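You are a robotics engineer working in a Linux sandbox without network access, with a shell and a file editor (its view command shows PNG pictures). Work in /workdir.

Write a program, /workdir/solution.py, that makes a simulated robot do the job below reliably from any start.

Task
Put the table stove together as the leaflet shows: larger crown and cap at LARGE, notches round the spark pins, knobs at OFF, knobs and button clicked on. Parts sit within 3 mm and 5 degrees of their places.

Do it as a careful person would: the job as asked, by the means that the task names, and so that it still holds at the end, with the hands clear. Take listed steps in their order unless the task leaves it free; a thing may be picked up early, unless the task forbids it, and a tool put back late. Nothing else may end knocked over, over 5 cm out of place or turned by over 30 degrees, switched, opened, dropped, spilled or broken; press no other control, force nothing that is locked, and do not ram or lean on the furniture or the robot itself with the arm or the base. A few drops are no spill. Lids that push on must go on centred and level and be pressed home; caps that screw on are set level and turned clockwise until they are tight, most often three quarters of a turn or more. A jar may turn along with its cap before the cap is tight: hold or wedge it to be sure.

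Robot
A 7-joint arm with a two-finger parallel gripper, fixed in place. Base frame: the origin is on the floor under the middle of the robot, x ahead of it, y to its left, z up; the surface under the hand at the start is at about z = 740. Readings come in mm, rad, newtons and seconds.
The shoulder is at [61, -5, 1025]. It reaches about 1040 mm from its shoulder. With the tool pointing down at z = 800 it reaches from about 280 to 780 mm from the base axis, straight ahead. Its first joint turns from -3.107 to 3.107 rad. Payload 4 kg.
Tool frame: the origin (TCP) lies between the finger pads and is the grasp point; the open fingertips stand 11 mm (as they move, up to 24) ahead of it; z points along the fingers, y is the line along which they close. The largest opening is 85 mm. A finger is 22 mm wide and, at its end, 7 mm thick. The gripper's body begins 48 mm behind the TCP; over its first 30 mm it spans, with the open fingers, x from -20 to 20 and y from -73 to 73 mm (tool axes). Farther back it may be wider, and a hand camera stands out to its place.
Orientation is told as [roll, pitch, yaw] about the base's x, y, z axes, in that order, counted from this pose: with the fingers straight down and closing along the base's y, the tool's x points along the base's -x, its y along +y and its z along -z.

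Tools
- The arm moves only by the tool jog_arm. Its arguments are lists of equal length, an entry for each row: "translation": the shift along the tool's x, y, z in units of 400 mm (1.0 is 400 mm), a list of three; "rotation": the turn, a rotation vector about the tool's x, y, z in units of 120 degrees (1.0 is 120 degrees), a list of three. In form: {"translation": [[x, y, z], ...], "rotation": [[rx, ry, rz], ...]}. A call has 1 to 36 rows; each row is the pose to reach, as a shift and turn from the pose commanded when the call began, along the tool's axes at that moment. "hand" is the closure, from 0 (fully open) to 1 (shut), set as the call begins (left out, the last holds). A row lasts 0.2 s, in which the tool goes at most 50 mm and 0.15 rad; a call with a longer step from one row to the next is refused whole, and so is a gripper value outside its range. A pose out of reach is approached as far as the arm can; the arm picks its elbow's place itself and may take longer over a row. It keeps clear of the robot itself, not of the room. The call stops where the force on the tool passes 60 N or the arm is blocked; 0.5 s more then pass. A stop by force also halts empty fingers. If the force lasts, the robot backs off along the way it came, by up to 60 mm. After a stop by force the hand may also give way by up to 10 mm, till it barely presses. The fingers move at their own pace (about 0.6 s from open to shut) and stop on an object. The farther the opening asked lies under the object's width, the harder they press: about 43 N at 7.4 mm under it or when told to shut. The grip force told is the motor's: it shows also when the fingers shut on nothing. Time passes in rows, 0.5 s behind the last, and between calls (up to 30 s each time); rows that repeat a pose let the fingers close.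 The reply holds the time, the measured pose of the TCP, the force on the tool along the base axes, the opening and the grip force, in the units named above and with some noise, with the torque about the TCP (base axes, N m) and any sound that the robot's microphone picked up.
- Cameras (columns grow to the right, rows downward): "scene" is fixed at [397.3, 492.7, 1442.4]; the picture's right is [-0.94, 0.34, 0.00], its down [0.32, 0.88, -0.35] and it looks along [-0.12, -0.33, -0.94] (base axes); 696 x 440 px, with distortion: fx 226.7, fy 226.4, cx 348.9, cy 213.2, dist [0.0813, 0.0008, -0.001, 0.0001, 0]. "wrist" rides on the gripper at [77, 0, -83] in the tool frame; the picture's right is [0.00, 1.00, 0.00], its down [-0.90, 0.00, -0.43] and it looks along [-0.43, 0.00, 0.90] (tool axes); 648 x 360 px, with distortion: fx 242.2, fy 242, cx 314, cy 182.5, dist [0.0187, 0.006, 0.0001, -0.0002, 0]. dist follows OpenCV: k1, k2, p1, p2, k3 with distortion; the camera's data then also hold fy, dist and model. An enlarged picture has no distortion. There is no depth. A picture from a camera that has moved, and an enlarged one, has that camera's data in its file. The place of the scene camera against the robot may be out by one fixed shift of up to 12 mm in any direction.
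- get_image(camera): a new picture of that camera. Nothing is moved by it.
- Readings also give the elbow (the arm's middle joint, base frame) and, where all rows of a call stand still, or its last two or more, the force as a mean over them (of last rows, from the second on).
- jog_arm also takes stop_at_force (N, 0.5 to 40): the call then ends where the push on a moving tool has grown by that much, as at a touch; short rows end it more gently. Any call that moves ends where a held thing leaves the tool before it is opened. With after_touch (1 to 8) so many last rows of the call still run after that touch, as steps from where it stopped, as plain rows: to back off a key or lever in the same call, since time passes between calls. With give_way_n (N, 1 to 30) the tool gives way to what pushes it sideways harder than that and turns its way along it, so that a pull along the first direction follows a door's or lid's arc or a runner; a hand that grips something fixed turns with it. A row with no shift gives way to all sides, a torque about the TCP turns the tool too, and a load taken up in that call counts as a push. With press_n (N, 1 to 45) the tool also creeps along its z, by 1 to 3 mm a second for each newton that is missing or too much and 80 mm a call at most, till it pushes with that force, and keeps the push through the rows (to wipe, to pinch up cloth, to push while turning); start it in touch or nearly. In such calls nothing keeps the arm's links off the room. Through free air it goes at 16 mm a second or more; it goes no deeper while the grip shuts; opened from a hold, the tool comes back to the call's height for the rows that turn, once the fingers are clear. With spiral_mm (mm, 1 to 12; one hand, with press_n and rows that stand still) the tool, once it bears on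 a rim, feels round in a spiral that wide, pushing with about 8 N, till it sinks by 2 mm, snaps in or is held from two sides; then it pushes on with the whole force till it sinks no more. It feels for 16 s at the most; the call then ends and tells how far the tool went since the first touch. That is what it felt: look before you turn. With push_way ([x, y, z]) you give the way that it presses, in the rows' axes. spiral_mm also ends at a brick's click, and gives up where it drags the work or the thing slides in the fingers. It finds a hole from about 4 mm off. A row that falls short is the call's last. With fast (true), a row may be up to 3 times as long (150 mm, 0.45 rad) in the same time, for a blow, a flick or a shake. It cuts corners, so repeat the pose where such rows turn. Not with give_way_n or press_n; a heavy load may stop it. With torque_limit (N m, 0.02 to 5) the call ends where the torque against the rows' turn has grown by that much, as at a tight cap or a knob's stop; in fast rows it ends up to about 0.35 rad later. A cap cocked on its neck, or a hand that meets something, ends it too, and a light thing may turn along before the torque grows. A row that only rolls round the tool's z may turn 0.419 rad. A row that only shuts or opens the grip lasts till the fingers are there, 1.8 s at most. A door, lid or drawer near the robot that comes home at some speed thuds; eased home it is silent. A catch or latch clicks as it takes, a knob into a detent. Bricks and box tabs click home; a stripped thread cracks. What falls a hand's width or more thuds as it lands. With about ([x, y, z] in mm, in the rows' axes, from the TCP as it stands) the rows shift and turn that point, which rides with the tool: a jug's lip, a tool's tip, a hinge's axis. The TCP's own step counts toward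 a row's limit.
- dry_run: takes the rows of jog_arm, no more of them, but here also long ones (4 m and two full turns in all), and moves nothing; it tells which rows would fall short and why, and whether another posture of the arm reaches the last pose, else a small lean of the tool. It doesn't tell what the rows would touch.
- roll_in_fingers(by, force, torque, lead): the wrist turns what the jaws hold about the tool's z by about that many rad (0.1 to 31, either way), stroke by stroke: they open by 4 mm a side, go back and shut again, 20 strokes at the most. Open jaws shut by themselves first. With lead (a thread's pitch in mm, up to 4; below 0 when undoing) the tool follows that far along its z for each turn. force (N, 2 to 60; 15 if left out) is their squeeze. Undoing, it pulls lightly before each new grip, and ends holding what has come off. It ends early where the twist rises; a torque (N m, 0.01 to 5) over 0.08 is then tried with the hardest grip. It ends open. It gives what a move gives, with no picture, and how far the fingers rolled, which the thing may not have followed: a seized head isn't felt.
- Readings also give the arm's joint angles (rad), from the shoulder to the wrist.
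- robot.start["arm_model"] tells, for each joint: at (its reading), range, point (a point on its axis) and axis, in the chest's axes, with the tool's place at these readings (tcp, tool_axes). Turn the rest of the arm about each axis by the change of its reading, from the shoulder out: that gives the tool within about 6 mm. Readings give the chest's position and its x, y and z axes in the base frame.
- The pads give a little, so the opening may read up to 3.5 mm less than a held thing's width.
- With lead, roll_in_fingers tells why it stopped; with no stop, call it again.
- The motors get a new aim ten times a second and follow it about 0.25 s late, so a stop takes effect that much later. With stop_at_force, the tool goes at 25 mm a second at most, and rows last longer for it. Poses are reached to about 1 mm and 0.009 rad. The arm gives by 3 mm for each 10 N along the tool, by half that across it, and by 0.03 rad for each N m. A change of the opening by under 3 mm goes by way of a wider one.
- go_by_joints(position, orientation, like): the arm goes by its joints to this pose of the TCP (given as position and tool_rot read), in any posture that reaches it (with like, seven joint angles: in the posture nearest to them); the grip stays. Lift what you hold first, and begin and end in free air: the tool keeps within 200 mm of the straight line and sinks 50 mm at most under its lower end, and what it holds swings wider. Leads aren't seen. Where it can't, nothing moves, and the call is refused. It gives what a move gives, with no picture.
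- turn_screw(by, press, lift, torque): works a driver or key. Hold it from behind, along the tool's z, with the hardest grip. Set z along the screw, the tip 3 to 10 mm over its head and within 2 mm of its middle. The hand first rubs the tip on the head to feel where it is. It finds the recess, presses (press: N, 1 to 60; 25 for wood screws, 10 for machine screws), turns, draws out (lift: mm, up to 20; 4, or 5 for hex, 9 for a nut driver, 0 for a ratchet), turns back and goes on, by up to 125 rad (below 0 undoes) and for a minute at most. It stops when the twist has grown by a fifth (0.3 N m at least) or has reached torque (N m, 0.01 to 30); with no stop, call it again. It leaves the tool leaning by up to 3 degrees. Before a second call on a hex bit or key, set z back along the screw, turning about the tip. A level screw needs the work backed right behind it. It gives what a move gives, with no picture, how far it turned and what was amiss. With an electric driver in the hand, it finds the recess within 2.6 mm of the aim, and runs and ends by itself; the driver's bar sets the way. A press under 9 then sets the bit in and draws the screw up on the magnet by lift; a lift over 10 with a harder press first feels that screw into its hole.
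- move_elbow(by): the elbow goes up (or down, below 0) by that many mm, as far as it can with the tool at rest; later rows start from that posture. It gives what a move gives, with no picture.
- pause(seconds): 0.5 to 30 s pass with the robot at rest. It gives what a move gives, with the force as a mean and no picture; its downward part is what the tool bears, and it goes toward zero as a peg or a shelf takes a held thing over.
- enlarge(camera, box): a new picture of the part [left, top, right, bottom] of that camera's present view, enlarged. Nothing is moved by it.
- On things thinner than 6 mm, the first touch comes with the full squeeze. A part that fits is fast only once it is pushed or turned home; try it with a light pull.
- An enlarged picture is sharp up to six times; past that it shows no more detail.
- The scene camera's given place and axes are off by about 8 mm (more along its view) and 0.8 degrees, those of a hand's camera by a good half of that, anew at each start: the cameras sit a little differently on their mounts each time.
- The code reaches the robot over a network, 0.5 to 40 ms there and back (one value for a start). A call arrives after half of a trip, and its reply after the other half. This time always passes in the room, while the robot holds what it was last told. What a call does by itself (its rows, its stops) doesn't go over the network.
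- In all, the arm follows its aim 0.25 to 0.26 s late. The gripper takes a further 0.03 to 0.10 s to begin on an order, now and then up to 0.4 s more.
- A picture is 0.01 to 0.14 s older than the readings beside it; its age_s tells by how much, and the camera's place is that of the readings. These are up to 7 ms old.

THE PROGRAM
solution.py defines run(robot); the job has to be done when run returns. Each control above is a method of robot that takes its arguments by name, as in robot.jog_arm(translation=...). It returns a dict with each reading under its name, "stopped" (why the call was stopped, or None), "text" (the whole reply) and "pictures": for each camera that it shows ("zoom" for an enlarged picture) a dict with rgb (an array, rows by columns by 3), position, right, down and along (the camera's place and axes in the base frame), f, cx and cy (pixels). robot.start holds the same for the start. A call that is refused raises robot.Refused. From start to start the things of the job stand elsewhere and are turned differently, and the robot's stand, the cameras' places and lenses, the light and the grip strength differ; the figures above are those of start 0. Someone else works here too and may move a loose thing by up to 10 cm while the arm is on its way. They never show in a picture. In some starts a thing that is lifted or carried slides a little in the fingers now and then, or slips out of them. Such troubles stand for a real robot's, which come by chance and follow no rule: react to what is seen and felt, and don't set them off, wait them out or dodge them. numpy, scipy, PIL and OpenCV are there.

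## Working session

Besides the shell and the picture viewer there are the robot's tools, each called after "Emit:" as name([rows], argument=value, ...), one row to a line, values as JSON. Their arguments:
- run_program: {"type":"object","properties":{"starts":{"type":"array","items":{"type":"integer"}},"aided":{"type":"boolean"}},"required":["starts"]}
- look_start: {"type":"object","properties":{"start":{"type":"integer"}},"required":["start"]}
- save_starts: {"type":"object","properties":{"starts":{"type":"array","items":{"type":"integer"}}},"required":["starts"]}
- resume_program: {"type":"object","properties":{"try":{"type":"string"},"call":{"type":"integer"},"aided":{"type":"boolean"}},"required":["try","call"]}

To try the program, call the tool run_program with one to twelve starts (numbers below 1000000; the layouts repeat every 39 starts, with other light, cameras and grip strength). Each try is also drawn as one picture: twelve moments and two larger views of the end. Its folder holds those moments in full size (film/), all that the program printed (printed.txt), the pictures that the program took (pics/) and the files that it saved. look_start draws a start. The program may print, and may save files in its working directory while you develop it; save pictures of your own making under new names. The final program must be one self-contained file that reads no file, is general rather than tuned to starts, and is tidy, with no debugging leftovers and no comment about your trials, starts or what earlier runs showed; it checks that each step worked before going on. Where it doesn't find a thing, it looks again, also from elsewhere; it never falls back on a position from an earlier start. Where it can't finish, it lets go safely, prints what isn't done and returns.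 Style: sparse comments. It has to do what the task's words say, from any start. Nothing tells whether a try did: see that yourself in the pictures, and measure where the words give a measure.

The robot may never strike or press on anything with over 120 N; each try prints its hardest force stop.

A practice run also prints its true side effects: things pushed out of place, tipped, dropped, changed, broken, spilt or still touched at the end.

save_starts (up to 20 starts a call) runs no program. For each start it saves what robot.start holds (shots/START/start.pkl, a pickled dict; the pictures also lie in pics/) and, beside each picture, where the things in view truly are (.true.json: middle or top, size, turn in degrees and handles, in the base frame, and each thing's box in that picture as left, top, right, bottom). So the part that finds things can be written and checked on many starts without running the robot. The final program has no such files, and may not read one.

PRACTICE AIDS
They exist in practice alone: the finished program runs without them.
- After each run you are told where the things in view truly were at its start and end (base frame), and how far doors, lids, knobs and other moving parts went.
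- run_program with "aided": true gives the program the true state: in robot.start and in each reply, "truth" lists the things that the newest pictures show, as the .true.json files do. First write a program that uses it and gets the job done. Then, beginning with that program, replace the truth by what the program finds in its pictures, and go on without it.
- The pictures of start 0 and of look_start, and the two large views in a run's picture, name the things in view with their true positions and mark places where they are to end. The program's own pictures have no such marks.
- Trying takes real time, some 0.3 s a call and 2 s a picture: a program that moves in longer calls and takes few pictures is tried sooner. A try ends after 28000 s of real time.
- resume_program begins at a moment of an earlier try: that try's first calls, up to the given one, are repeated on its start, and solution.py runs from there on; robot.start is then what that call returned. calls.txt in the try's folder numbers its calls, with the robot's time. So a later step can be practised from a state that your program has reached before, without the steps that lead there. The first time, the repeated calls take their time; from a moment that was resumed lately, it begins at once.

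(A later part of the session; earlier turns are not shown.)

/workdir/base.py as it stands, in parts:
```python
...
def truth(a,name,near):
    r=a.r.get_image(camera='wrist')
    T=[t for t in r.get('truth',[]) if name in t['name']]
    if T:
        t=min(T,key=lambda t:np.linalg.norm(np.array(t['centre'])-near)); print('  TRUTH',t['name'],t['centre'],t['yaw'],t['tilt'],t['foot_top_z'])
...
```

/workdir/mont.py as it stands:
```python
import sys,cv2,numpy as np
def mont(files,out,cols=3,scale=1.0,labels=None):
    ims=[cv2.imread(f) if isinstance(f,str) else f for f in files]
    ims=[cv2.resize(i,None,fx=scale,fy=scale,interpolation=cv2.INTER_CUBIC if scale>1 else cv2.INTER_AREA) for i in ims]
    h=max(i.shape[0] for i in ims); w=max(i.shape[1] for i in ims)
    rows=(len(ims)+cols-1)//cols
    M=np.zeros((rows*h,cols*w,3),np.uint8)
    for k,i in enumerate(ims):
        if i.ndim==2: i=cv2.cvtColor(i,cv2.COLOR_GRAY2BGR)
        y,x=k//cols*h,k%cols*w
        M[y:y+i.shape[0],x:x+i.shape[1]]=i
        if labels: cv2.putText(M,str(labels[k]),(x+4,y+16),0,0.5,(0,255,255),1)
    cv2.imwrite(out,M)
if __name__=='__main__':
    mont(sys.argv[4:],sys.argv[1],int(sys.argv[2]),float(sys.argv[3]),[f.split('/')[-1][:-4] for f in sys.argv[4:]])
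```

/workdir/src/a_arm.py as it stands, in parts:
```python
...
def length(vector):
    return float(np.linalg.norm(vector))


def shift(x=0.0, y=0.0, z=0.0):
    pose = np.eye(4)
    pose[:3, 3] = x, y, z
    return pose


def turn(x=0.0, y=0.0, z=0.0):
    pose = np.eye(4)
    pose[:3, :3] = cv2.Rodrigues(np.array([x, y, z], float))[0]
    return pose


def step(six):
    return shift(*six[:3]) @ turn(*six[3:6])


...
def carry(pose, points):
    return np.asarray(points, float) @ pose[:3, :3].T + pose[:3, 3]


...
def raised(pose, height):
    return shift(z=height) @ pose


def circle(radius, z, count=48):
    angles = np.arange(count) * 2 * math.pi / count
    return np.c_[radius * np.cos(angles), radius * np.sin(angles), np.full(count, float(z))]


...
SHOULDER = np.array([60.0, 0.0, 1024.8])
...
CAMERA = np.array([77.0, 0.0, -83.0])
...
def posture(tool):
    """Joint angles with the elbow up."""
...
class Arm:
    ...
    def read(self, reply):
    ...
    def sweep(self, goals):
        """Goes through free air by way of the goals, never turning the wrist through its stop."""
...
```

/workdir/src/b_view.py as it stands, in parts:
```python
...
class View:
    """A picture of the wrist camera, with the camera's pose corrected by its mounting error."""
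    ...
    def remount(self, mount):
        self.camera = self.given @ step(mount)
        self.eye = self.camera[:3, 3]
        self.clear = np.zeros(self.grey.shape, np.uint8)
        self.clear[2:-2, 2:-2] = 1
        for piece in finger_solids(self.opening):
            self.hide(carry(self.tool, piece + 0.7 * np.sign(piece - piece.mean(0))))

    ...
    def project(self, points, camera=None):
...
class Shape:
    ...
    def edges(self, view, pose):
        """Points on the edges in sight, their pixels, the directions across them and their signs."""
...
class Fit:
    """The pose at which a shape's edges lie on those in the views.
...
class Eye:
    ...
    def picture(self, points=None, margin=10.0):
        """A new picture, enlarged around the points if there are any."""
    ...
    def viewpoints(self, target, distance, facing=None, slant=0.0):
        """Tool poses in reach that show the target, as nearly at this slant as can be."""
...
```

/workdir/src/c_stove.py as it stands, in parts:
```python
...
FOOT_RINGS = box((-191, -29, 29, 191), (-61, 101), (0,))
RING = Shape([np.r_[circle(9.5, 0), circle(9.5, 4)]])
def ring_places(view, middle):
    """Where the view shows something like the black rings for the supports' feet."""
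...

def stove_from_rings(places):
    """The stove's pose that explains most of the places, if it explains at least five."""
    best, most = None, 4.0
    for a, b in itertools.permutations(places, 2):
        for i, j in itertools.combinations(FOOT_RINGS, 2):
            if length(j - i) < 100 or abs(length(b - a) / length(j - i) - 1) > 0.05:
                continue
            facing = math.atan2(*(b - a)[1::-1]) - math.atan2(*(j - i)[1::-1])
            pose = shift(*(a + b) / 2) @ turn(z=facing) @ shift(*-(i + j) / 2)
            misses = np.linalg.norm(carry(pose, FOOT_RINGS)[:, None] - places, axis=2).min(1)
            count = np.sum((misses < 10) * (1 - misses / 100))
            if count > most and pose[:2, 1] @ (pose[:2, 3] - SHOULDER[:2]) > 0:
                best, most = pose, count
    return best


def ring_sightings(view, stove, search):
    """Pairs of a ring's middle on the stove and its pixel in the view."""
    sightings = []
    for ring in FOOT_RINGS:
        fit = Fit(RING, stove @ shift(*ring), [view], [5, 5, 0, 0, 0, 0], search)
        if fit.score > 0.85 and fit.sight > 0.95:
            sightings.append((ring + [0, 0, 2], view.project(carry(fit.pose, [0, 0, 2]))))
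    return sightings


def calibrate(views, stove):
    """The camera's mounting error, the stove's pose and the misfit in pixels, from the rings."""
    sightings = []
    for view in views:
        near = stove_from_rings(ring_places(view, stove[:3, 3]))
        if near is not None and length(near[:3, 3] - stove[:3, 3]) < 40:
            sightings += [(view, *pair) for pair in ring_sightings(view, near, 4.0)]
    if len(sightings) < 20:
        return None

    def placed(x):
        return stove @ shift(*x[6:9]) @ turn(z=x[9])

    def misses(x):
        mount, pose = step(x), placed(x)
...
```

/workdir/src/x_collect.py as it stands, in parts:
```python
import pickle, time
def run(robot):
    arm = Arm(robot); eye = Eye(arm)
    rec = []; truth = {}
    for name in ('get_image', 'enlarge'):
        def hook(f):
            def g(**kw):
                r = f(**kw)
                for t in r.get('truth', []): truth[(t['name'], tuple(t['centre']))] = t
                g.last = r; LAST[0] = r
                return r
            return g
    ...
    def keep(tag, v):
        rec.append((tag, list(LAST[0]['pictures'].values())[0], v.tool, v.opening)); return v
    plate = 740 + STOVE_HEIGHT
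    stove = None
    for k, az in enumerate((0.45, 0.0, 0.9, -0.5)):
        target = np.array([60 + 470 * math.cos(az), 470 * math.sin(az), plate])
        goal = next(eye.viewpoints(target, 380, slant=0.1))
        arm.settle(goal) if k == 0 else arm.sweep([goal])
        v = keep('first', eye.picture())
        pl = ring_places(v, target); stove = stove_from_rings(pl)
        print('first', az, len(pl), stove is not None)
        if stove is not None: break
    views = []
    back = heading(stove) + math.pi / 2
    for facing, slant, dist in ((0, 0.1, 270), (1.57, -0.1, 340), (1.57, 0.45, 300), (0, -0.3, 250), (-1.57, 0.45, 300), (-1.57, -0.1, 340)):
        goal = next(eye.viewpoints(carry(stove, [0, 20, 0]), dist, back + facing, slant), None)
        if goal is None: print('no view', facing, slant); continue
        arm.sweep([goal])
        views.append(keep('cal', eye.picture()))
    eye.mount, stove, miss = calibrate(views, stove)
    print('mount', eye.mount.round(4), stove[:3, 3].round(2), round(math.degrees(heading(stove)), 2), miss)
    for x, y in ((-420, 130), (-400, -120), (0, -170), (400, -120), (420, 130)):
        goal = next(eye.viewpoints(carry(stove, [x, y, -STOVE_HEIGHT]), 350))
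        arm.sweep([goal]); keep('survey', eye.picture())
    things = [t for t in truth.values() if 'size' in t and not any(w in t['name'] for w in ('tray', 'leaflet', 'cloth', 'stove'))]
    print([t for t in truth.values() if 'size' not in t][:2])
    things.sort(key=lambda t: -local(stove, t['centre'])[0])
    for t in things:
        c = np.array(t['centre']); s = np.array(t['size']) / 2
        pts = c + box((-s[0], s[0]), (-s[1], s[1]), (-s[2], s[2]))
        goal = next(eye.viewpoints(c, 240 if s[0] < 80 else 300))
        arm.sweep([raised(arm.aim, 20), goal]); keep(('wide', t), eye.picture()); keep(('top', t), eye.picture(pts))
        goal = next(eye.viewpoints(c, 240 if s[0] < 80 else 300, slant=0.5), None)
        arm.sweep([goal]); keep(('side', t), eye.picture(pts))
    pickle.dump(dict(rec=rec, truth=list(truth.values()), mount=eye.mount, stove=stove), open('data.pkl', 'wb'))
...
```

Emit:
run_program(starts=[16,22,11,37,24,1], aided=true)

```text
start 16: the program ran to its end; ended at 90 s after 90 calls; force stops 0; side effects: none; picture: runs/014_start16/film.png
truly, at the start (base frame, mm): table stove middle [491.0, -21.0, 780.0], turned -93.0 degrees; drip pan middle [361.0, 450.0, 751.0], turned -90.0 degrees; large notched crown middle [691.0, 271.0, 750.0], turned 158.0 degrees; large flame cap middle [493.0, 277.0, 750.0], turned -90.0 degrees; square pan support middle [541.0, 427.0, 767.0], turned -90.0 degrees; knob bezel middle [405.0, 270.0, 753.0], turned -90.0 degrees; drip pan middle [351.0, -483.0, 751.0], turned -75.0 degrees; small notched crown middle [652.0, -316.0, 751.0], turned 35.0 degrees; small flame cap middle [518.0, -324.0, 750.0], turned -167.0 degrees; square pan support middle [541.0, -467.0, 767.0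], turned -90.0 degrees; knob bezel middle [405.0, -310.0, 753.0], turned -90.0 degrees; pointer knob middle [339.0, 332.0, 756.0], turned -122.0 degrees; pointer knob middle [407.0, -358.0, 756.0], turned -89.0 degrees; spark button middle [330.0, -390.0, 751.0], turned -175.0 degrees; stove leaflet middle [808.0, -77.0, 873.0], turned -87.0 degrees
truly, at the end (base frame, mm): table stove middle [491.0, -21.0, 780.0], turned -93.0 degrees; drip pan middle [361.0, 450.0, 751.0], turned -90.0 degrees; large notched crown middle [691.0, 271.0, 750.0], turned 158.0 degrees; large flame cap middle [493.0, 277.0, 750.0], turned -90.0 degrees; square pan support middle [541.0, 427.0, 767.0], turned -90.0 degrees; knob bezel middle [405.0, 270.0, 753.0], turned -90.0 degrees; drip pan middle [351.0, -483.0, 751.0], turned -75.0 degrees; small notched crown middle [652.0, -316.0, 751.0], turned 35.0 degrees; small flame cap middle [518.0, -324.0, 750.0], turned -167.0 degrees; square pan support middle [541.0, -467.0, 767.0], turned -90.0 degrees; knob bezel middle [405.0, -310.0, 753.0], turned -90.0 degrees; pointer knob middle [339.0, 332.0, 756.0], turned -122.0 degrees; pointer knob middle [407.0, -358.0, 756.0], turned -89.0 degrees; spark button middle [330.0, -390.0, 751.0], turned -175.0 degrees; large burner tray middle [465.0, 375.0, 745.0], turned -90.0 degrees
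first 0.45 11 True
mount [ 7.7690e-01  2.9322e+00 -1.7226e+00  2.2000e-03 -2.1000e-03 -1.1600e-02] [491.22 -22.04 794.7 ] -92.53 0.08883299002334866
[{'name': 'blue napkin', 'centre': [765.0, 555.0, 762.0], 'corners': [[664.0, 583.0, 767.0], [846.0, 480.0, 744.0], [852.0, 575.0, 745.0], [680.0, 601.0, 750.0]], 'top_z': 806.0}, {'name': 'striped cloth', 'centre': [752.0, -595.0, 763.0], 'corners': [[664.0, -576.0, 741.0], [669.0, -628.0, 775.0], [848.0, -598.0, 746.0], [862.0, -544.0, 741.0]], 'top_z': 804.0}]
cpu 4.436805179

start 22: the program ran to its end; ended at 94 s after 91 calls; force stops 0; side effects: none; picture: runs/014_start22/film.png
truly, at the start (base frame, mm): table stove middle [297.0, 484.0, 780.0], turned -46.0 degrees; drip pan middle [-134.0, 715.0, 751.0], turned -45.0 degrees; large notched crown middle [242.0, 821.0, 750.0], turned 39.0 degrees; large flame cap middle [82.0, 686.0, 750.0], turned -45.0 degrees; square pan support middle [10.0, 826.0, 767.0], turned -45.0 degrees; knob bezel middle [25.0, 619.0, 753.0], turned -45.0 degrees; drip pan middle [546.0, 65.0, 751.0], turned 86.0 degrees; small notched crown middle [560.0, 355.0, 754.0], turned 162.0 degrees; small flame cap middle [502.0, 266.0, 750.0], turned -45.0 degrees; square pan support middle [702.0, 304.0, 766.0], turned 133.0 degrees; knob bezel middle [435.0, 209.0, 753.0], turned -45.0 degrees; pointer knob middle [-23.0, 668.0, 756.0], turned 5.0 degrees; pointer knob middle [347.0, 101.0, 752.0], turned 45.0 degrees; spark button middle [472.0, 158.0, 751.0], turned -12.0 degrees; small burner tray middle [552.0, 177.0, 745.0], turned -45.0 degrees
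truly, at the end (base frame, mm): table stove middle [297.0, 484.0, 780.0], turned -46.0 degrees; drip pan middle [-134.0, 715.0, 751.0], turned -45.0 degrees; large notched crown middle [242.0, 821.0, 750.0], turned 39.0 degrees; large flame cap middle [82.0, 686.0, 750.0], turned -45.0 degrees; square pan support middle [10.0, 826.0, 767.0], turned -45.0 degrees; knob bezel middle [25.0, 619.0, 753.0], turned -45.0 degrees; drip pan middle [546.0, 65.0, 751.0], turned 86.0 degrees; small notched crown middle [560.0, 355.0, 754.0], turned 162.0 degrees; small flame cap middle [502.0, 266.0, 750.0], turned -45.0 degrees; square pan support middle [702.0, 304.0, 766.0], turned 133.0 degrees; knob bezel middle [435.0, 209.0, 753.0], turned -45.0 degrees; pointer knob middle [-23.0, 668.0, 756.0], turned 5.0 degrees; pointer knob middle [347.0, 101.0, 752.0], turned 45.0 degrees; spark button middle [472.0, 158.0, 751.0], turned -12.0 degrees; large burner tray middle [-7.0, 735.0, 745.0], turned -45.0 degrees
first 0.45 9 True
mount [1.3149e+00 1.2242e+00 3.8230e+00 5.9000e-03 5.8000e-03 2.8000e-03] [296.27 483.97 794.66] -45.76 0.0820717931087529
[{'name': 'blue napkin', 'centre': [78.0, 1075.0, 762.0], 'corners': [[-14.0, 1023.0, 767.0], [188.0, 1079.0, 744.0], [125.0, 1150.0, 745.0], [-15.0, 1048.0, 750.0]], 'top_z': 806.0}, {'name': 'striped cloth', 'centre': [882.0, 252.0, 763.0], 'corners': [[806.0, 203.0, 741.0], [847.0, 171.0, 775.0], [952.0, 318.0, 746.0], [924.0, 366.0, 741.0]], 'top_z': 804.0}]
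cpu 4.524328064

start 11: the program ran to its end; ended at 88 s after 90 calls; force stops 0; side effects: none; picture: runs/014_start11/film.png
truly, at the start (base frame, mm): table stove middle [449.0, -68.0, 780.0], turned -93.0 degrees; drip pan middle [361.0, 400.0, 751.0], turned -90.0 degrees; large notched crown middle [657.0, 217.0, 751.0], turned -56.0 degrees; large flame cap middle [493.0, 227.0, 750.0], turned -90.0 degrees; square pan support middle [541.0, 377.0, 767.0], turned -90.0 degrees; knob bezel middle [405.0, 220.0, 753.0], turned -90.0 degrees; drip pan middle [361.0, -540.0, 751.0], turned -90.0 degrees; small notched crown middle [664.0, -338.0, 751.0], turned 69.0 degrees; small flame cap middle [493.0, -367.0, 750.0], turned -90.0 degrees; square pan support middle [541.0, -517.0, 767.0], turned -90.0 degrees; knob bezel middle [405.0, -360.0, 753.0], turned -90.0 degrees; pointer knob middle [354.0, 296.0, 756.0], turned 86.0 degrees; pointer knob middle [311.0, -338.0, 756.0], turned -40.0 degrees; spark button middle [425.0, -454.0, 751.0], turned 59.0 degrees; large burner tray middle [465.0, 325.0, 745.0], turned -90.0 degrees; stove leaflet middle [806.0, -76.0, 873.0], turned -91.0 degrees
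truly, at the end (base frame, mm): table stove middle [449.0, -68.0, 780.0], turned -93.0 degrees; drip pan middle [361.0, 400.0, 751.0], turned -90.0 degrees; large notched crown middle [657.0, 217.0, 751.0], turned -56.0 degrees; large flame cap middle [493.0, 227.0, 750.0], turned -90.0 degrees; square pan support middle [541.0, 377.0, 767.0], turned -90.0 degrees; knob bezel middle [405.0, 220.0, 753.0], turned -90.0 degrees; drip pan middle [361.0, -540.0, 751.0], turned -90.0 degrees; small notched crown middle [664.0, -338.0, 751.0], turned 69.0 degrees; small flame cap middle [493.0, -367.0, 750.0], turned -90.0 degrees; square pan support middle [541.0, -517.0, 767.0], turned -90.0 degrees; knob bezel middle [405.0, -360.0, 753.0], turned -90.0 degrees; pointer knob middle [354.0, 296.0, 756.0], turned 86.0 degrees; pointer knob middle [311.0, -338.0, 756.0], turned -40.0 degrees; spark button middle [425.0, -454.0, 751.0], turned 59.0 degrees; large burner tray middle [465.0, 325.0, 745.0], turned -90.0 degrees
first 0.45 9 True
mount [ 4.7310e+00  2.7620e-01  2.9646e+00  6.7000e-03  7.8000e-03 -1.9000e-03] [449.35 -67.81 794.54] -92.77 0.07523464525017687
[{'name': 'blue napkin', 'centre': [765.0, 505.0, 762.0], 'corners': [[663.0, 533.0, 767.0], [846.0, 431.0, 744.0], [851.0, 525.0, 745.0], [680.0, 552.0, 750.0]], 'top_z': 806.0}, {'name': 'striped cloth', 'centre': [752.0, -645.0, 763.0], 'corners': [[664.0, -626.0, 741.0], [670.0, -678.0, 775.0], [849.0, -648.0, 746.0], [863.0, -594.0, 741.0]], 'top_z': 804.0}]
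cpu 4.731499385

start 37: the program crashed; ended at 78 s after 81 calls; force stops 0; side effects: none; picture: runs/014_start37/film.png
truly, at the start (base frame, mm): table stove middle [415.0, 30.0, 780.0], turned -89.0 degrees; drip pan middle [289.0, 513.0, 751.0], turned -14.0 degrees; large notched crown middle [530.0, 319.0, 754.0], turned 160.0 degrees; large flame cap middle [425.0, 328.0, 750.0], turned -89.0 degrees; square pan support middle [485.0, 542.0, 766.0], turned 82.0 degrees; knob bezel middle [338.0, 319.0, 753.0], turned -89.0 degrees; drip pan middle [311.0, -440.0, 751.0], turned -90.0 degrees; small notched crown middle [631.0, -255.0, 750.0], turned 151.0 degrees; small flame cap middle [443.0, -267.0, 750.0], turned -90.0 degrees; square pan support middle [498.0, -476.0, 766.0], turned -83.0 degrees; knob bezel middle [355.0, -260.0, 753.0], turned -90.0 degrees; pointer knob middle [226.0, 131.0, 752.0], turned -4.0 degrees; pointer knob middle [277.0, -277.0, 756.0], turned -142.0 degrees; spark button middle [339.0, -342.0, 751.0], turned -60.0 degrees; small burner tray middle [415.0, -365.0, 745.0], turned -90.0 degrees
truly, at the end (base frame, mm): table stove middle [415.0, 30.0, 780.0], turned -89.0 degrees; drip pan middle [289.0, 513.0, 751.0], turned -14.0 degrees; large notched crown middle [530.0, 319.0, 754.0], turned 160.0 degrees; large flame cap middle [425.0, 328.0, 750.0], turned -89.0 degrees; square pan support middle [485.0, 542.0, 766.0], turned 82.0 degrees; knob bezel middle [338.0, 319.0, 753.0], turned -89.0 degrees; drip pan middle [311.0, -440.0, 751.0], turned -90.0 degrees; small flame cap middle [443.0, -267.0, 750.0], turned -90.0 degrees; square pan support middle [498.0, -476.0, 766.0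], turned -83.0 degrees; knob bezel middle [355.0, -260.0, 753.0], turned -90.0 degrees; pointer knob middle [226.0, 131.0, 752.0], turned -4.0 degrees; pointer knob middle [277.0, -277.0, 756.0], turned -142.0 degrees; spark button middle [339.0, -342.0, 751.0], turned -60.0 degrees; large burner tray middle [396.0, 425.0, 745.0], turned -89.0 degrees
first 0.45 12 True
mount [-4.3442e+00 -6.2300e-02  2.1870e+00  2.7000e-03  1.9000e-03 -2.2000e-03] [415.71  30.61 794.61] -88.94 0.08022453382626793
[{'name': 'blue napkin', 'centre': [715.0, 605.0, 762.0], 'corners': [[613.0, 633.0, 767.0], [796.0, 531.0, 744.0], [801.0, 625.0, 745.0], [630.0, 652.0, 750.0]], 'top_z': 806.0}, {'name': 'striped cloth', 'centre': [702.0, -545.0, 763.0], 'corners': [[614.0, -526.0, 741.0], [620.0, -578.0, 775.0], [798.0, -548.0, 746.0], [812.0, -494.0, 741.0]], 'top_z': 804.0}]
Traceback (most recent call last):
  File "solution.py", line 604, in run
    arm.sweep([raised(arm.aim, 20), goal]); keep(('wide', t), eye.picture()); keep(('top', t), eye.picture(pts))
    ~~~~~~~~~^^^^^^^^^^^^^^^^^^^^^^^^^^^^^
  File "solution.py", line 223, in sweep
    raise Trouble(f'the arm was stopped on its way: {self.stopped or "out of reach"}')
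<run_path>.Trouble: the arm was stopped on its way: out of reach

start 24: the program crashed; ended at 24 s after 14 calls; force stops 0; side effects: none; picture: runs/014_start24/film.png
truly, at the start (base frame, mm): table stove middle [585.0, 129.0, 780.0], turned -89.0 degrees; drip pan middle [461.0, 600.0, 751.0], turned -90.0 degrees; large notched crown middle [720.0, 437.0, 754.0], turned -151.0 degrees; large flame cap middle [611.0, 408.0, 750.0], turned -111.0 degrees; square pan support middle [638.0, 631.0, 766.0], turned 95.0 degrees; knob bezel middle [505.0, 420.0, 753.0], turned -90.0 degrees; drip pan middle [474.0, -336.0, 751.0], turned -75.0 degrees; small notched crown middle [699.0, -148.0, 754.0], turned 66.0 degrees; small flame cap middle [585.0, -147.0, 750.0], turned -118.0 degrees; square pan support middle [641.0, -317.0, 767.0], turned -90.0 degrees; knob bezel middle [505.0, -160.0, 753.0], turned -90.0 degrees; pointer knob middle [444.0, 484.0, 756.0], turned -167.0 degrees; pointer knob middle [446.0, -134.0, 756.0], turned -123.0 degrees; spark button middle [404.0, -191.0, 751.0], turned -67.0 degrees
truly, at the end (base frame, mm): table stove middle [585.0, 129.0, 780.0], turned -89.0 degrees; drip pan middle [461.0, 600.0, 751.0], turned -90.0 degrees; large notched crown middle [720.0, 437.0, 754.0], turned -151.0 degrees; large flame cap middle [611.0, 408.0, 750.0], turned -111.0 degrees; square pan support middle [638.0, 631.0, 766.0], turned 95.0 degrees; knob bezel middle [505.0, 420.0, 753.0], turned -90.0 degrees; drip pan middle [474.0, -336.0, 751.0], turned -75.0 degrees; small notched crown middle [699.0, -148.0, 754.0], turned 66.0 degrees; small flame cap middle [585.0, -147.0, 750.0], turned -118.0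 degrees; square pan support middle [641.0, -317.0, 767.0], turned -90.0 degrees; knob bezel middle [505.0, -160.0, 753.0], turned -90.0 degrees; pointer knob middle [444.0, 484.0, 756.0], turned -167.0 degrees; pointer knob middle [446.0, -134.0, 756.0], turned -123.0 degrees; spark button middle [404.0, -191.0, 751.0], turned -67.0 degrees; stove leaflet middle [909.0, 95.0, 873.0], turned -93.0 degrees
first 0.45 7 True
Traceback (most recent call last):
  File "solution.py", line 592, in run
    eye.mount, stove, miss = calibrate(views, stove)
    ^^^^^^^^^^^^^^^^^^^^^^
TypeError: cannot unpack non-iterable NoneType object

start 1: the program ran to its end; ended at 85 s after 91 calls; force stops 0; side effects: none; picture: runs/014_start1/film.png
truly, at the start (base frame, mm): table stove middle [478.0, 81.0, 780.0], turned -90.0 degrees; drip pan middle [361.0, 550.0, 751.0], turned -90.0 degrees; large notched crown middle [620.0, 362.0, 754.0], turned -165.0 degrees; large flame cap middle [493.0, 377.0, 750.0], turned -90.0 degrees; square pan support middle [541.0, 527.0, 767.0], turned -90.0 degrees; knob bezel middle [405.0, 370.0, 753.0], turned -90.0 degrees; drip pan middle [349.0, -394.0, 751.0], turned -150.0 degrees; small notched crown middle [668.0, -224.0, 750.0], turned 8.0 degrees; small flame cap middle [490.0, -194.0, 750.0], turned 142.0 degrees; square pan support middle [553.0, -443.0, 766.0], turned -178.0 degrees; knob bezel middle [405.0, -210.0, 753.0], turned -90.0 degrees; pointer knob middle [333.0, 415.0, 756.0], turned 65.0 degrees; pointer knob middle [324.0, -207.0, 756.0], turned 19.0 degrees; spark button middle [311.0, -278.0, 751.0], turned -164.0 degrees; small burner tray middle [465.0, -315.0, 745.0], turned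 -90.0 degrees
truly, at the end (base frame, mm): table stove middle [478.0, 81.0, 780.0], turned -90.0 degrees; drip pan middle [361.0, 550.0, 751.0], turned -90.0 degrees; large notched crown middle [620.0, 362.0, 754.0], turned -165.0 degrees; large flame cap middle [493.0, 377.0, 750.0], turned -90.0 degrees; square pan support middle [541.0, 527.0, 767.0], turned -90.0 degrees; knob bezel middle [405.0, 370.0, 753.0], turned -90.0 degrees; drip pan middle [349.0, -394.0, 751.0], turned -150.0 degrees; small notched crown middle [668.0, -224.0, 750.0], turned 8.0 degrees; small flame cap middle [490.0, -194.0, 750.0], turned 142.0 degrees; square pan support middle [553.0, -443.0, 766.0], turned -178.0 degrees; knob bezel middle [405.0, -210.0, 753.0], turned -90.0 degrees; pointer knob middle [333.0, 415.0, 756.0], turned 65.0 degrees; pointer knob middle [324.0, -207.0, 756.0], turned 19.0 degrees; spark button middle [311.0, -278.0, 751.0], turned -164.0 degrees; large burner tray middle [465.0, 475.0, 745.0], turned -90.0 degrees
first 0.45 11 True
mount [-7.2200e-02 -4.4483e+00 -3.5694e+00 -0.0000e+00  7.0000e-03 -1.6000e-03] [478.23  81.83 794.74] -89.57 0.09112618886899782
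[{'name': 'blue napkin', 'centre': [765.0, 655.0, 762.0], 'corners': [[663.0, 683.0, 767.0], [845.0, 581.0, 744.0], [851.0, 675.0, 745.0], [680.0, 702.0, 750.0]], 'top_z': 806.0}, {'name': 'striped cloth', 'centre': [752.0, -495.0, 763.0], 'corners': [[664.0, -476.0, 741.0], [670.0, -528.0, 775.0], [848.0, -498.0, 746.0], [862.0, -444.0, 741.0]], 'top_z': 804.0}]
cpu 4.241446039
```

```bash
cd /workdir; tail -4 runs/014_start37/calls.txt | cut -c1-900; head -c 1500 runs/014_start24/calls.txt; python3 mont.py v/b.png 3 0.9 runs/014_start24/pics/*wrist.png; cat runs/014_start24/pics/002_wrist.json
```

```text
78 75.5 s enlarge
79 76.7 s jog_arm
80 76.7 s enlarge
81 78.1 s jog_arm
1 8.2 s go_by_joints
2 8.2 s get_image
3 10.1 s jog_arm
4 10.1 s get_image
5 13.6 s jog_arm
6 13.6 s get_image
7 15.4 s jog_arm
8 15.4 s get_image
9 19.1 s jog_arm
10 19.1 s get_image
11 22.9 s jog_arm
12 22.9 s get_image
13 24.4 s jog_arm
14 24.4 s get_imagecat: runs/014_start24/pics/002_wrist.json: No such file or directory
```

View /workdir/v/b.png

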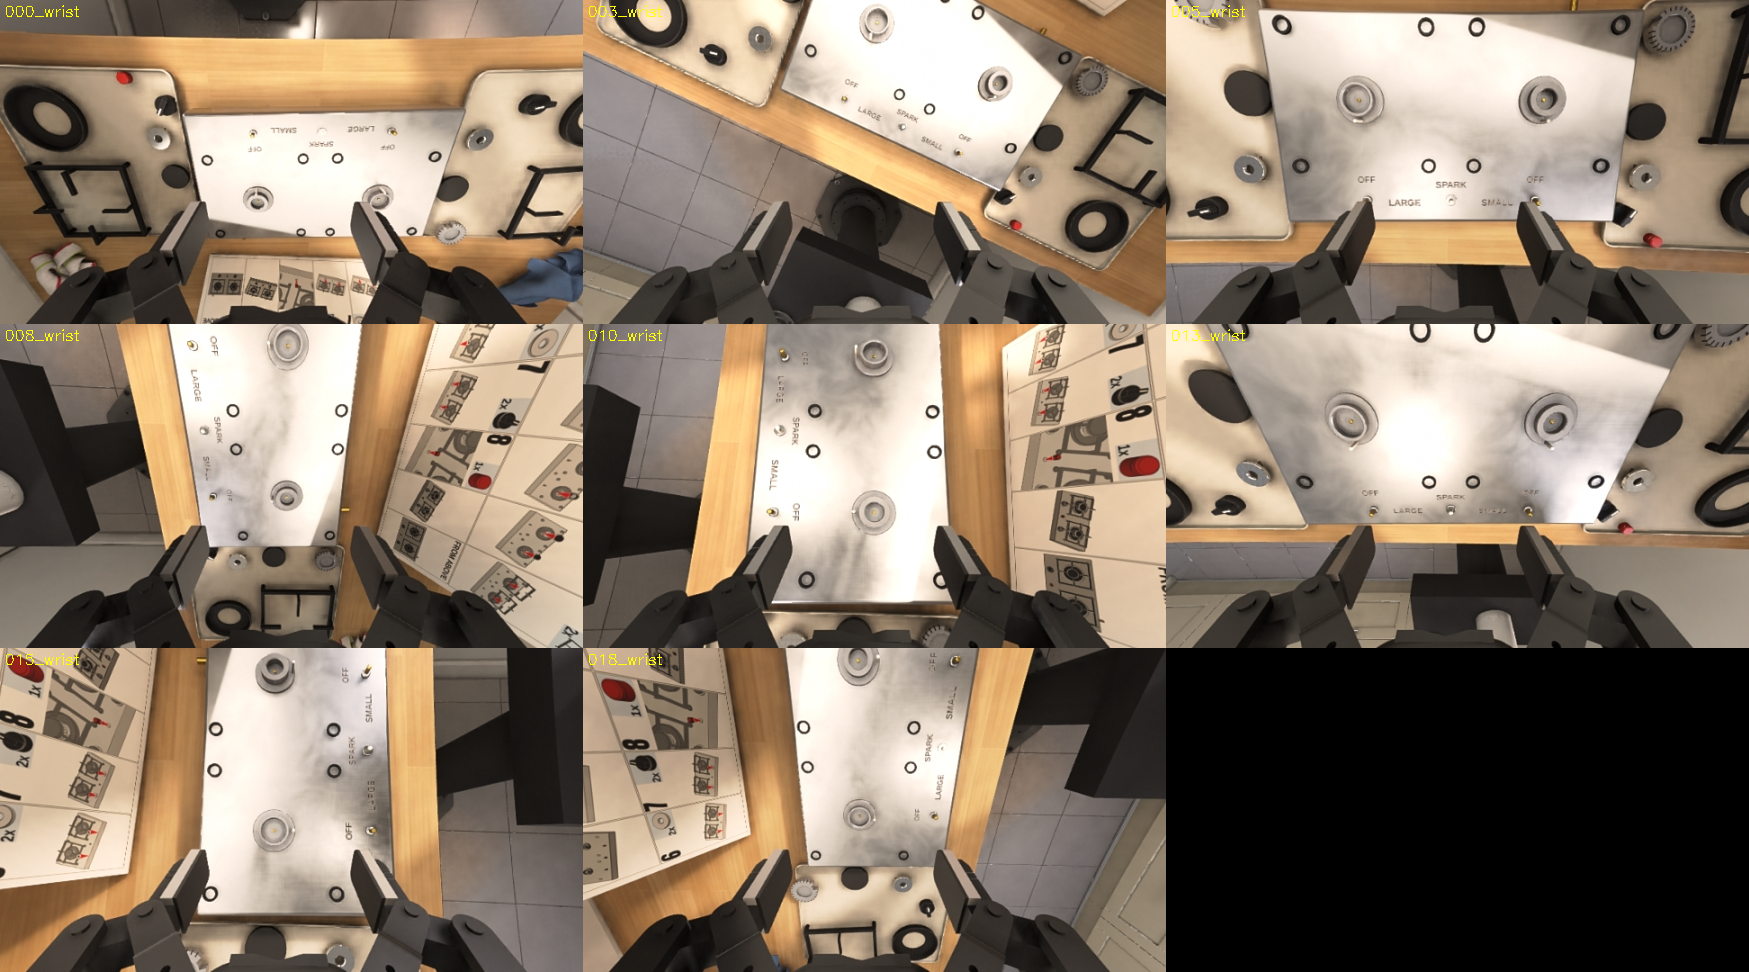

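```bash
cd /workdir; cat > dev.py <<'E'
import json,pickle,glob,sys,os
def load(*names):
    g=sys._getframe(1).f_globals
    for n in names: exec(compile(open(f'/workdir/src/{n}.py').read(),f'/workdir/src/{n}.py','exec'),g)
import numpy as np, cv2
from mont import mont
np.set_printoptions(precision=2,suppress=True,linewidth=190)
def picfile(f):
    p=json.load(open(f[:-4]+'.json')); p['rgb']=cv2.imread(f)[...,::-1].copy(); return p
def overlay(v,items=(),scale=1,mask=True,crop=None):
    im=v.rgb[...,::-1].copy()
    if mask:
        e=v.clear!=cv2.erode(v.clear,np.ones((2,2))); im[e]=(255,120,0)
    im=cv2.resize(im,None,fx=scale,fy=scale,interpolation=cv2.INTER_CUBIC)
    for k,(sh,pose,*lab) in enumerate(items):
        col=[(0,255,0),(0,0,255),(255,0,255),(255,255,0),(0,255,255)][k%5]
        px=sh.edges(v,pose)[1]
        for u in px: cv2.circle(im,tuple(((u+.5)*scale*16-8).astype(int).tolist()),9,col,-1,cv2.LINE_AA,4)
        if lab and len(px): cv2.putText(im,str(lab[0]),tuple((px.min(0)*scale).astype(int).tolist()),0,0.45,col,1)
    return im
E
cat > t1.py <<'E'
from dev import *
load('a_arm','b_view','c_stove')
fs=sorted(glob.glob('runs/014_start24/pics/*wrist.png'))
print(open(fs[2][:-4]+'.json').read())
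it=np.eye(4); it[:3,3]=CAMERA; it[:3,:3]=np.array([[0,1,0],[-.9028,0,-.43],[-.43,0,.9028]]).T
ims=[]
for f in fs[1:]:
    p=picfile(f); v=View(p,np.zeros(6),np.eye(4),85); v=View(p,np.zeros(6),v.given@np.linalg.inv(it),85)
    pl=ring_places(v,np.array([585,129,794.6])); st=stove_from_rings(pl)
    print(len(pl),st is not None and st[:3,3])
    items=[]
    if st is not None:
        F=[Fit(RING,st@shift(*r),[v],[5,5,0,0,0,0],4) for r in FOOT_RINGS]
        print([(round(f.score,2),round(f.sight,2),round(f.swell,2)) for f in F]); items=[(RING,f.pose) for f in F]
    ims.append(overlay(v,items,1.5))
mont(ims[:4],'v/b.png',2)
E
python3 t1.py | sed 's/np.float64//g'
```

```text
{"position": [571.6, 133.6, 1057.5], "right": [0.0171, -0.9999, -0.0034], "down": [-0.9853, -0.0174, 0.1698], "along": [-0.1699, 0.0005, -0.9855], "f": 242.2, "cx": 314.0, "cy": 182.5, "fy": 242.0, "dist": [0.0187, 0.006, 0.0001, -0.0002, 0], "model": "radial", "age_s": 0.039}
8 [576.   132.29 794.6 ]
[(0.13, (1.0), (-0.16)), (0.0, 0.0, (0.0)), (1.0, (1.0), (-0.4)), (0.0, 0.0, (0.0)), (1.0, (1.0), (-0.38)), (1.0, (1.0), (-0.58)), (0.08, (1.0), (-0.03)), (0.29, (1.0), (0.24))]
11 [582.22 127.59 794.6 ]
[(1.0, (1.0), (-0.58)), (1.0, (1.0), (-0.8)), (1.0, (1.0), (-0.74)), (1.0, (1.0), (-0.84)), (1.0, (1.0), (-0.66)), (0.29, (1.0), (0.08)), (0.13, (1.0), (-0.14)), (0.42, (1.0), (0.3))]
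14 [582.95 126.61 794.6 ]
[(0.0, 0.0, (0.0)), (0.0, 0.0, (0.0)), (1.0, (1.0), (-0.47)), (1.0, (1.0), (-0.59)), (1.0, (1.0), (-0.42)), (1.0, (1.0), (-0.46)), (1.0, (1.0), (-0.29)), (0.24, (1.0), (-0.07))]
13 False
9 False
11 [586.72 130.59 794.6 ]
[(0.21, (1.0), (0.05)), (0.14, (0.62), (-0.03)), (1.0, (1.0), (-0.64)), (1.0, (1.0), (-0.57)), (0.18, (1.0), (-0.12)), (0.25, (1.0), (-0.34)), (0.0, 0.0, (0.0)), (0.0, 0.0, (0.0))]
13 [586.78 132.56 794.6 ]
[(1.0, (1.0), (-0.33)), (1.0, (1.0), (-0.35)), (1.0, (1.0), (-0.45)), (1.0, (1.0), (-0.44)), (1.0, (1.0), (-0.46)), (1.0, (1.0), (-0.58)), (0.0, 0.0, (0.0)), (0.0, 0.0, (0.0))]
```

View /workdir/v/b.png

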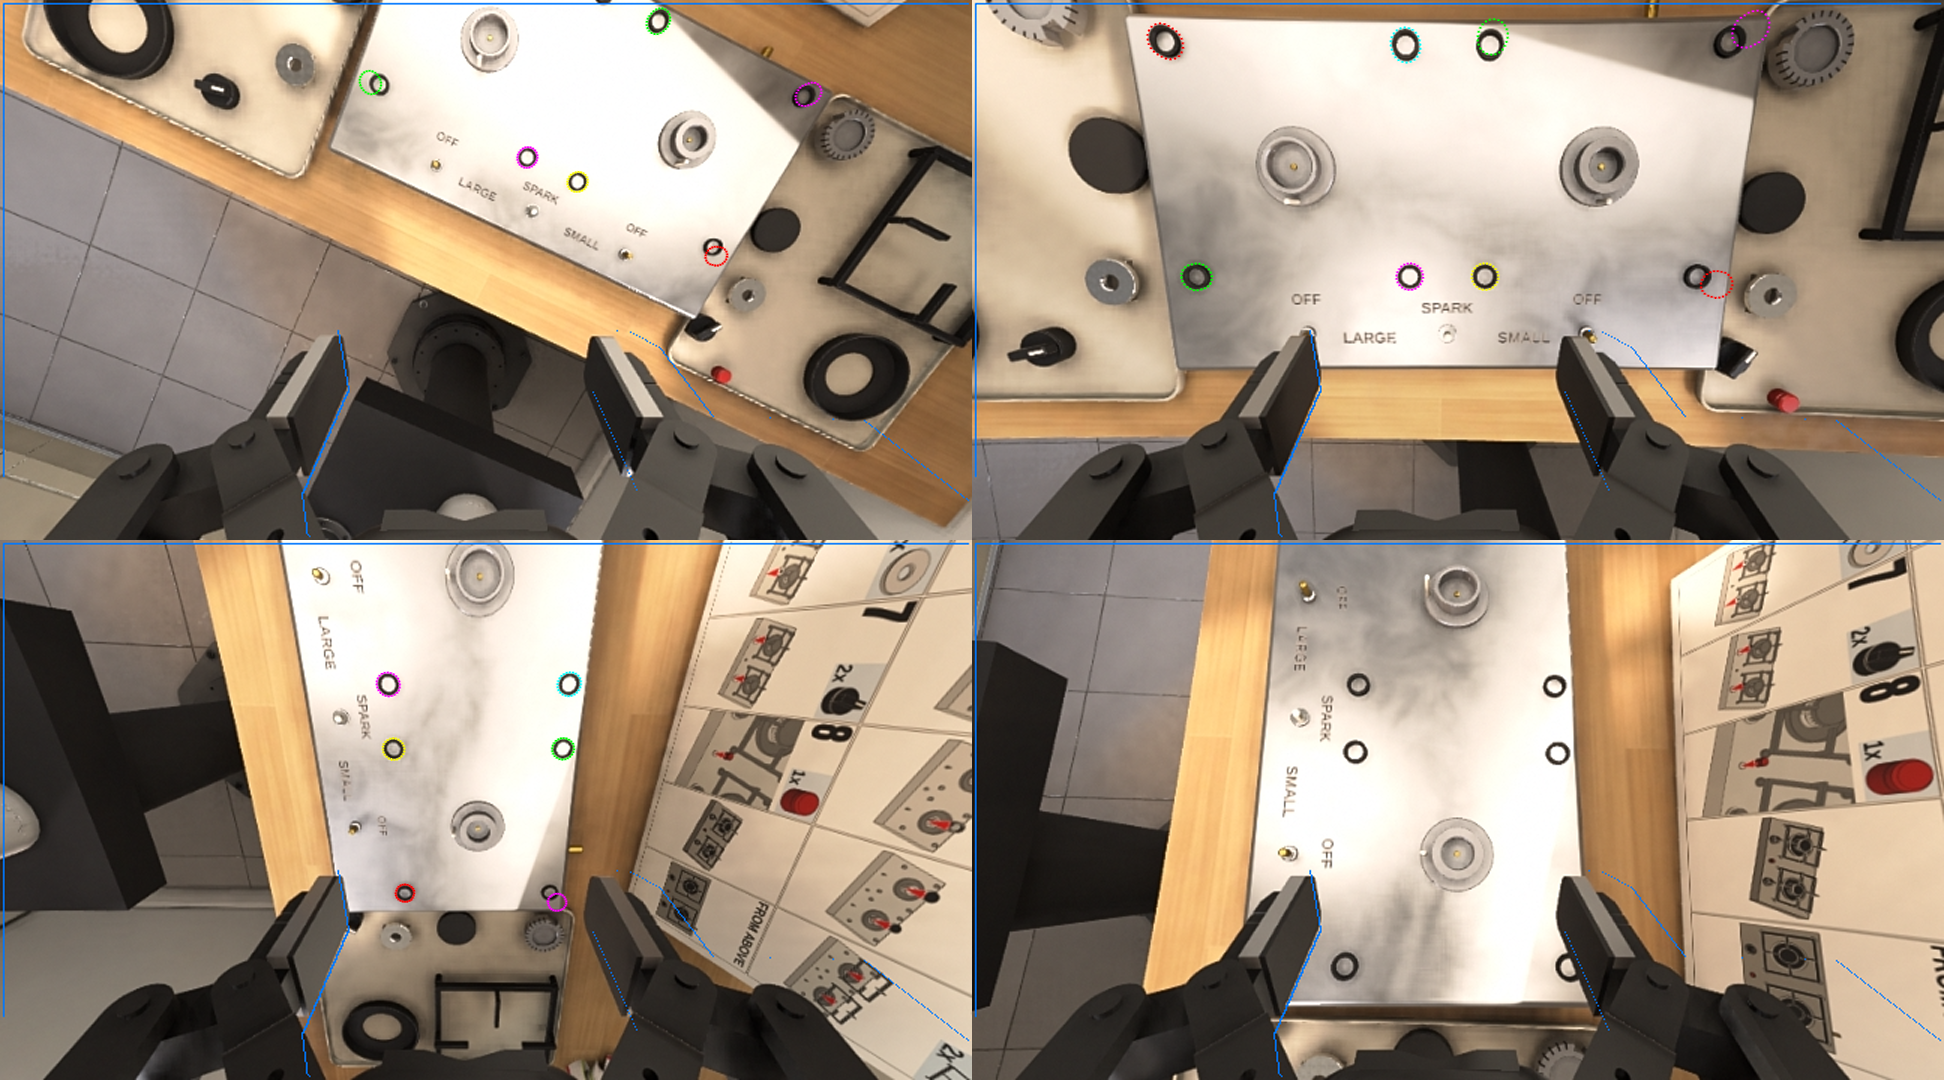

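```bash
cd /workdir; python3 - <<'E'
s=open('src/c_stove.py').read()
i=s.index('def stove_from_rings')
s=s[:i]+'''def stove_from_rings(places):
    """The stove's pose that explains most places, at least five, and these places by their rings."""
    best, most = (None, []), 4.0
    for a, b in itertools.permutations(places, 2):
        for i, j in itertools.combinations(FOOT_RINGS, 2):
            scale = length(b - a) / length(j - i)
            if length(j - i) < 100 or abs(scale - 1) > 0.08:
                continue
            facing = math.atan2(*(b - a)[1::-1]) - math.atan2(*(j - i)[1::-1])
            pose = shift(*(a + b) / 2) @ turn(z=facing) @ shift(*-scale * (i + j) / 2)
            misses = np.linalg.norm(carry(pose, scale * FOOT_RINGS)[:, None] - places, axis=2)
            count = np.sum((misses.min(1) < 8) * (1 - misses.min(1) / 100))
            if count > most and pose[:2, 1] @ (pose[:2, 3] - SHOULDER[:2]) > 0:
                pairs = [(ring, places[row.argmin()]) for ring, row in zip(FOOT_RINGS, misses) if row.min() < 8]
                best, most = (pose, pairs), count
    return best


def ring_sightings(view, pairs):
    """For each ring that shows near its place: the view, its middle on the stove and its pixel."""
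    fits = [(ring, Fit(RING, shift(*place), [view], [4, 4, 0, 0, 0, 0], 3.5)) for ring, place in pairs]
    return [(view, ring + [0, 0, 2], view.project(carry(fit.pose, [0, 0, 2])))
            for ring, fit in fits if fit.score > 0.85 and fit.sight > 0.95]


def calibrate(views, stove):
    """The camera's mounting error and the stove's pose from the rings in the views, or None."""
    def placed(x):
        return stove @ shift(*x[6:9]) @ turn(z=x[9])

    def misses(x):
        mount, pose = step(x), placed(x)
        return np.concatenate([view.project(carry(pose, point), view.given @ mount) - pixel
                               for view, point, pixel in sightings])

    x = np.zeros(10)
    matches = [stove_from_rings(ring_places(view, stove[:3, 3]))[1] for view in views]
    for _ in range(2):
        sightings = [entry for view, pairs in zip(views, matches) for entry in ring_sightings(view, pairs)]
        if len(sightings) < 18:
            return None
        x = least_squares(misses, x, loss='soft_l1', f_scale=0.3, x_scale=[1] * 3 + [0.003] * 3 + [1] * 3 + [0.003]).x
        for view in views:
            view.remount(x[:6])
        matches = [list(zip(FOOT_RINGS, carry(placed(x), FOOT_RINGS)))] * len(views)
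    return (x[:6], placed(x)) if np.median(np.abs(misses(x))) < 0.3 else None
'''
open('src/c_stove.py','w').write(s)
s=open('src/x_collect.py').read()
s=s.replace("stove = stove_from_rings(pl)","stove = stove_from_rings(pl)[0]")
s=s.replace("for facing, slant, dist in ((0, 0.1, 270), (1.57, -0.1, 340), (1.57, 0.45, 300), (0, -0.3, 250), (-1.57, 0.45, 300), (-1.57, -0.1, 340)):",
"for x, y, facing, slant in ((0, 40, 0, 0.1), (-130, 20, 1.57, 0), (-100, 20, 1.57, 0.6), (-110, 50, 0, -0.3), (110, 50, 0, 0.45), (100, 20, -1.57, 0.6), (130, 20, -1.57, 0)):")
s=s.replace("carry(stove, [0, 20, 0]), dist,","carry(stove, [x, y, 0]), 280,")
s=s.replace("eye.mount, stove, miss =","eye.mount, stove =").replace(", miss)",")")
s=s.replace("    print([t for t in truth.values() if 'size' not in t][:2])\n","")
s=s.replace("def run(robot):\n","def run(robot):\n    log_calls(robot)\n")
s=s.replace("        arm.sweep([raised(arm.aim, 20), goal]); keep(('wide', t), eye.picture()); keep(('top', t), eye.picture(pts))\n        goal = next(eye.viewpoints(c, 240 if s[0] < 80 else 300, slant=0.5), None)\n        arm.sweep([goal]); keep(('side', t), eye.picture(pts))\n",
"""        try:
            arm.sweep([raised(arm.aim, 20), goal]); keep(('wide', t), eye.picture()); keep(('top', t), eye.picture(pts))
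            goal = next(eye.viewpoints(c, 240 if s[0] < 80 else 300, slant=0.5), None)
            arm.sweep([goal]); keep(('side', t), eye.picture(pts))
        except Trouble as e: print(e, t['name'], posture(goal).round(2), arm.joints)
""")
open('src/x_collect.py','w').write(s)
E
cat > src/x_log.py <<'E'

np.set_printoptions(precision=3, suppress=True, linewidth=170)
CALLS = [0]
def log_calls(robot):
    f = open('log.txt', 'w')
    def hook(name, fn):
        def g(**kw):
            CALLS[0] += 1
            r = fn(**kw)
            a = {k: (len(v) if k == 'translation' else v) for k, v in kw.items() if k not in ('rotation', 'like', 'orientation', 'position')}
            print(CALLS[0], name, a, *[r[k] for k in ('position', 'joint angles', 'contact_force', 'opening', 'heard') if k in r], r.get('stopped') or '',
                  *[l for l in r['text'].split('\n') if 'reach' in l or 'short' in l or 'touch' in l or 'spiral' in l], file=f, flush=True)
            return r
        return g
    for name in ('jog_arm', 'get_image', 'enlarge', 'go_by_joints', 'move_elbow', 'pause', 'dry_run'):
        setattr(robot, name, hook(name, getattr(robot, name)))
E
cat src/a_arm.py src/b_view.py src/c_stove.py src/x_log.py src/x_collect.py > solution.py
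```

```text
(no output)
```

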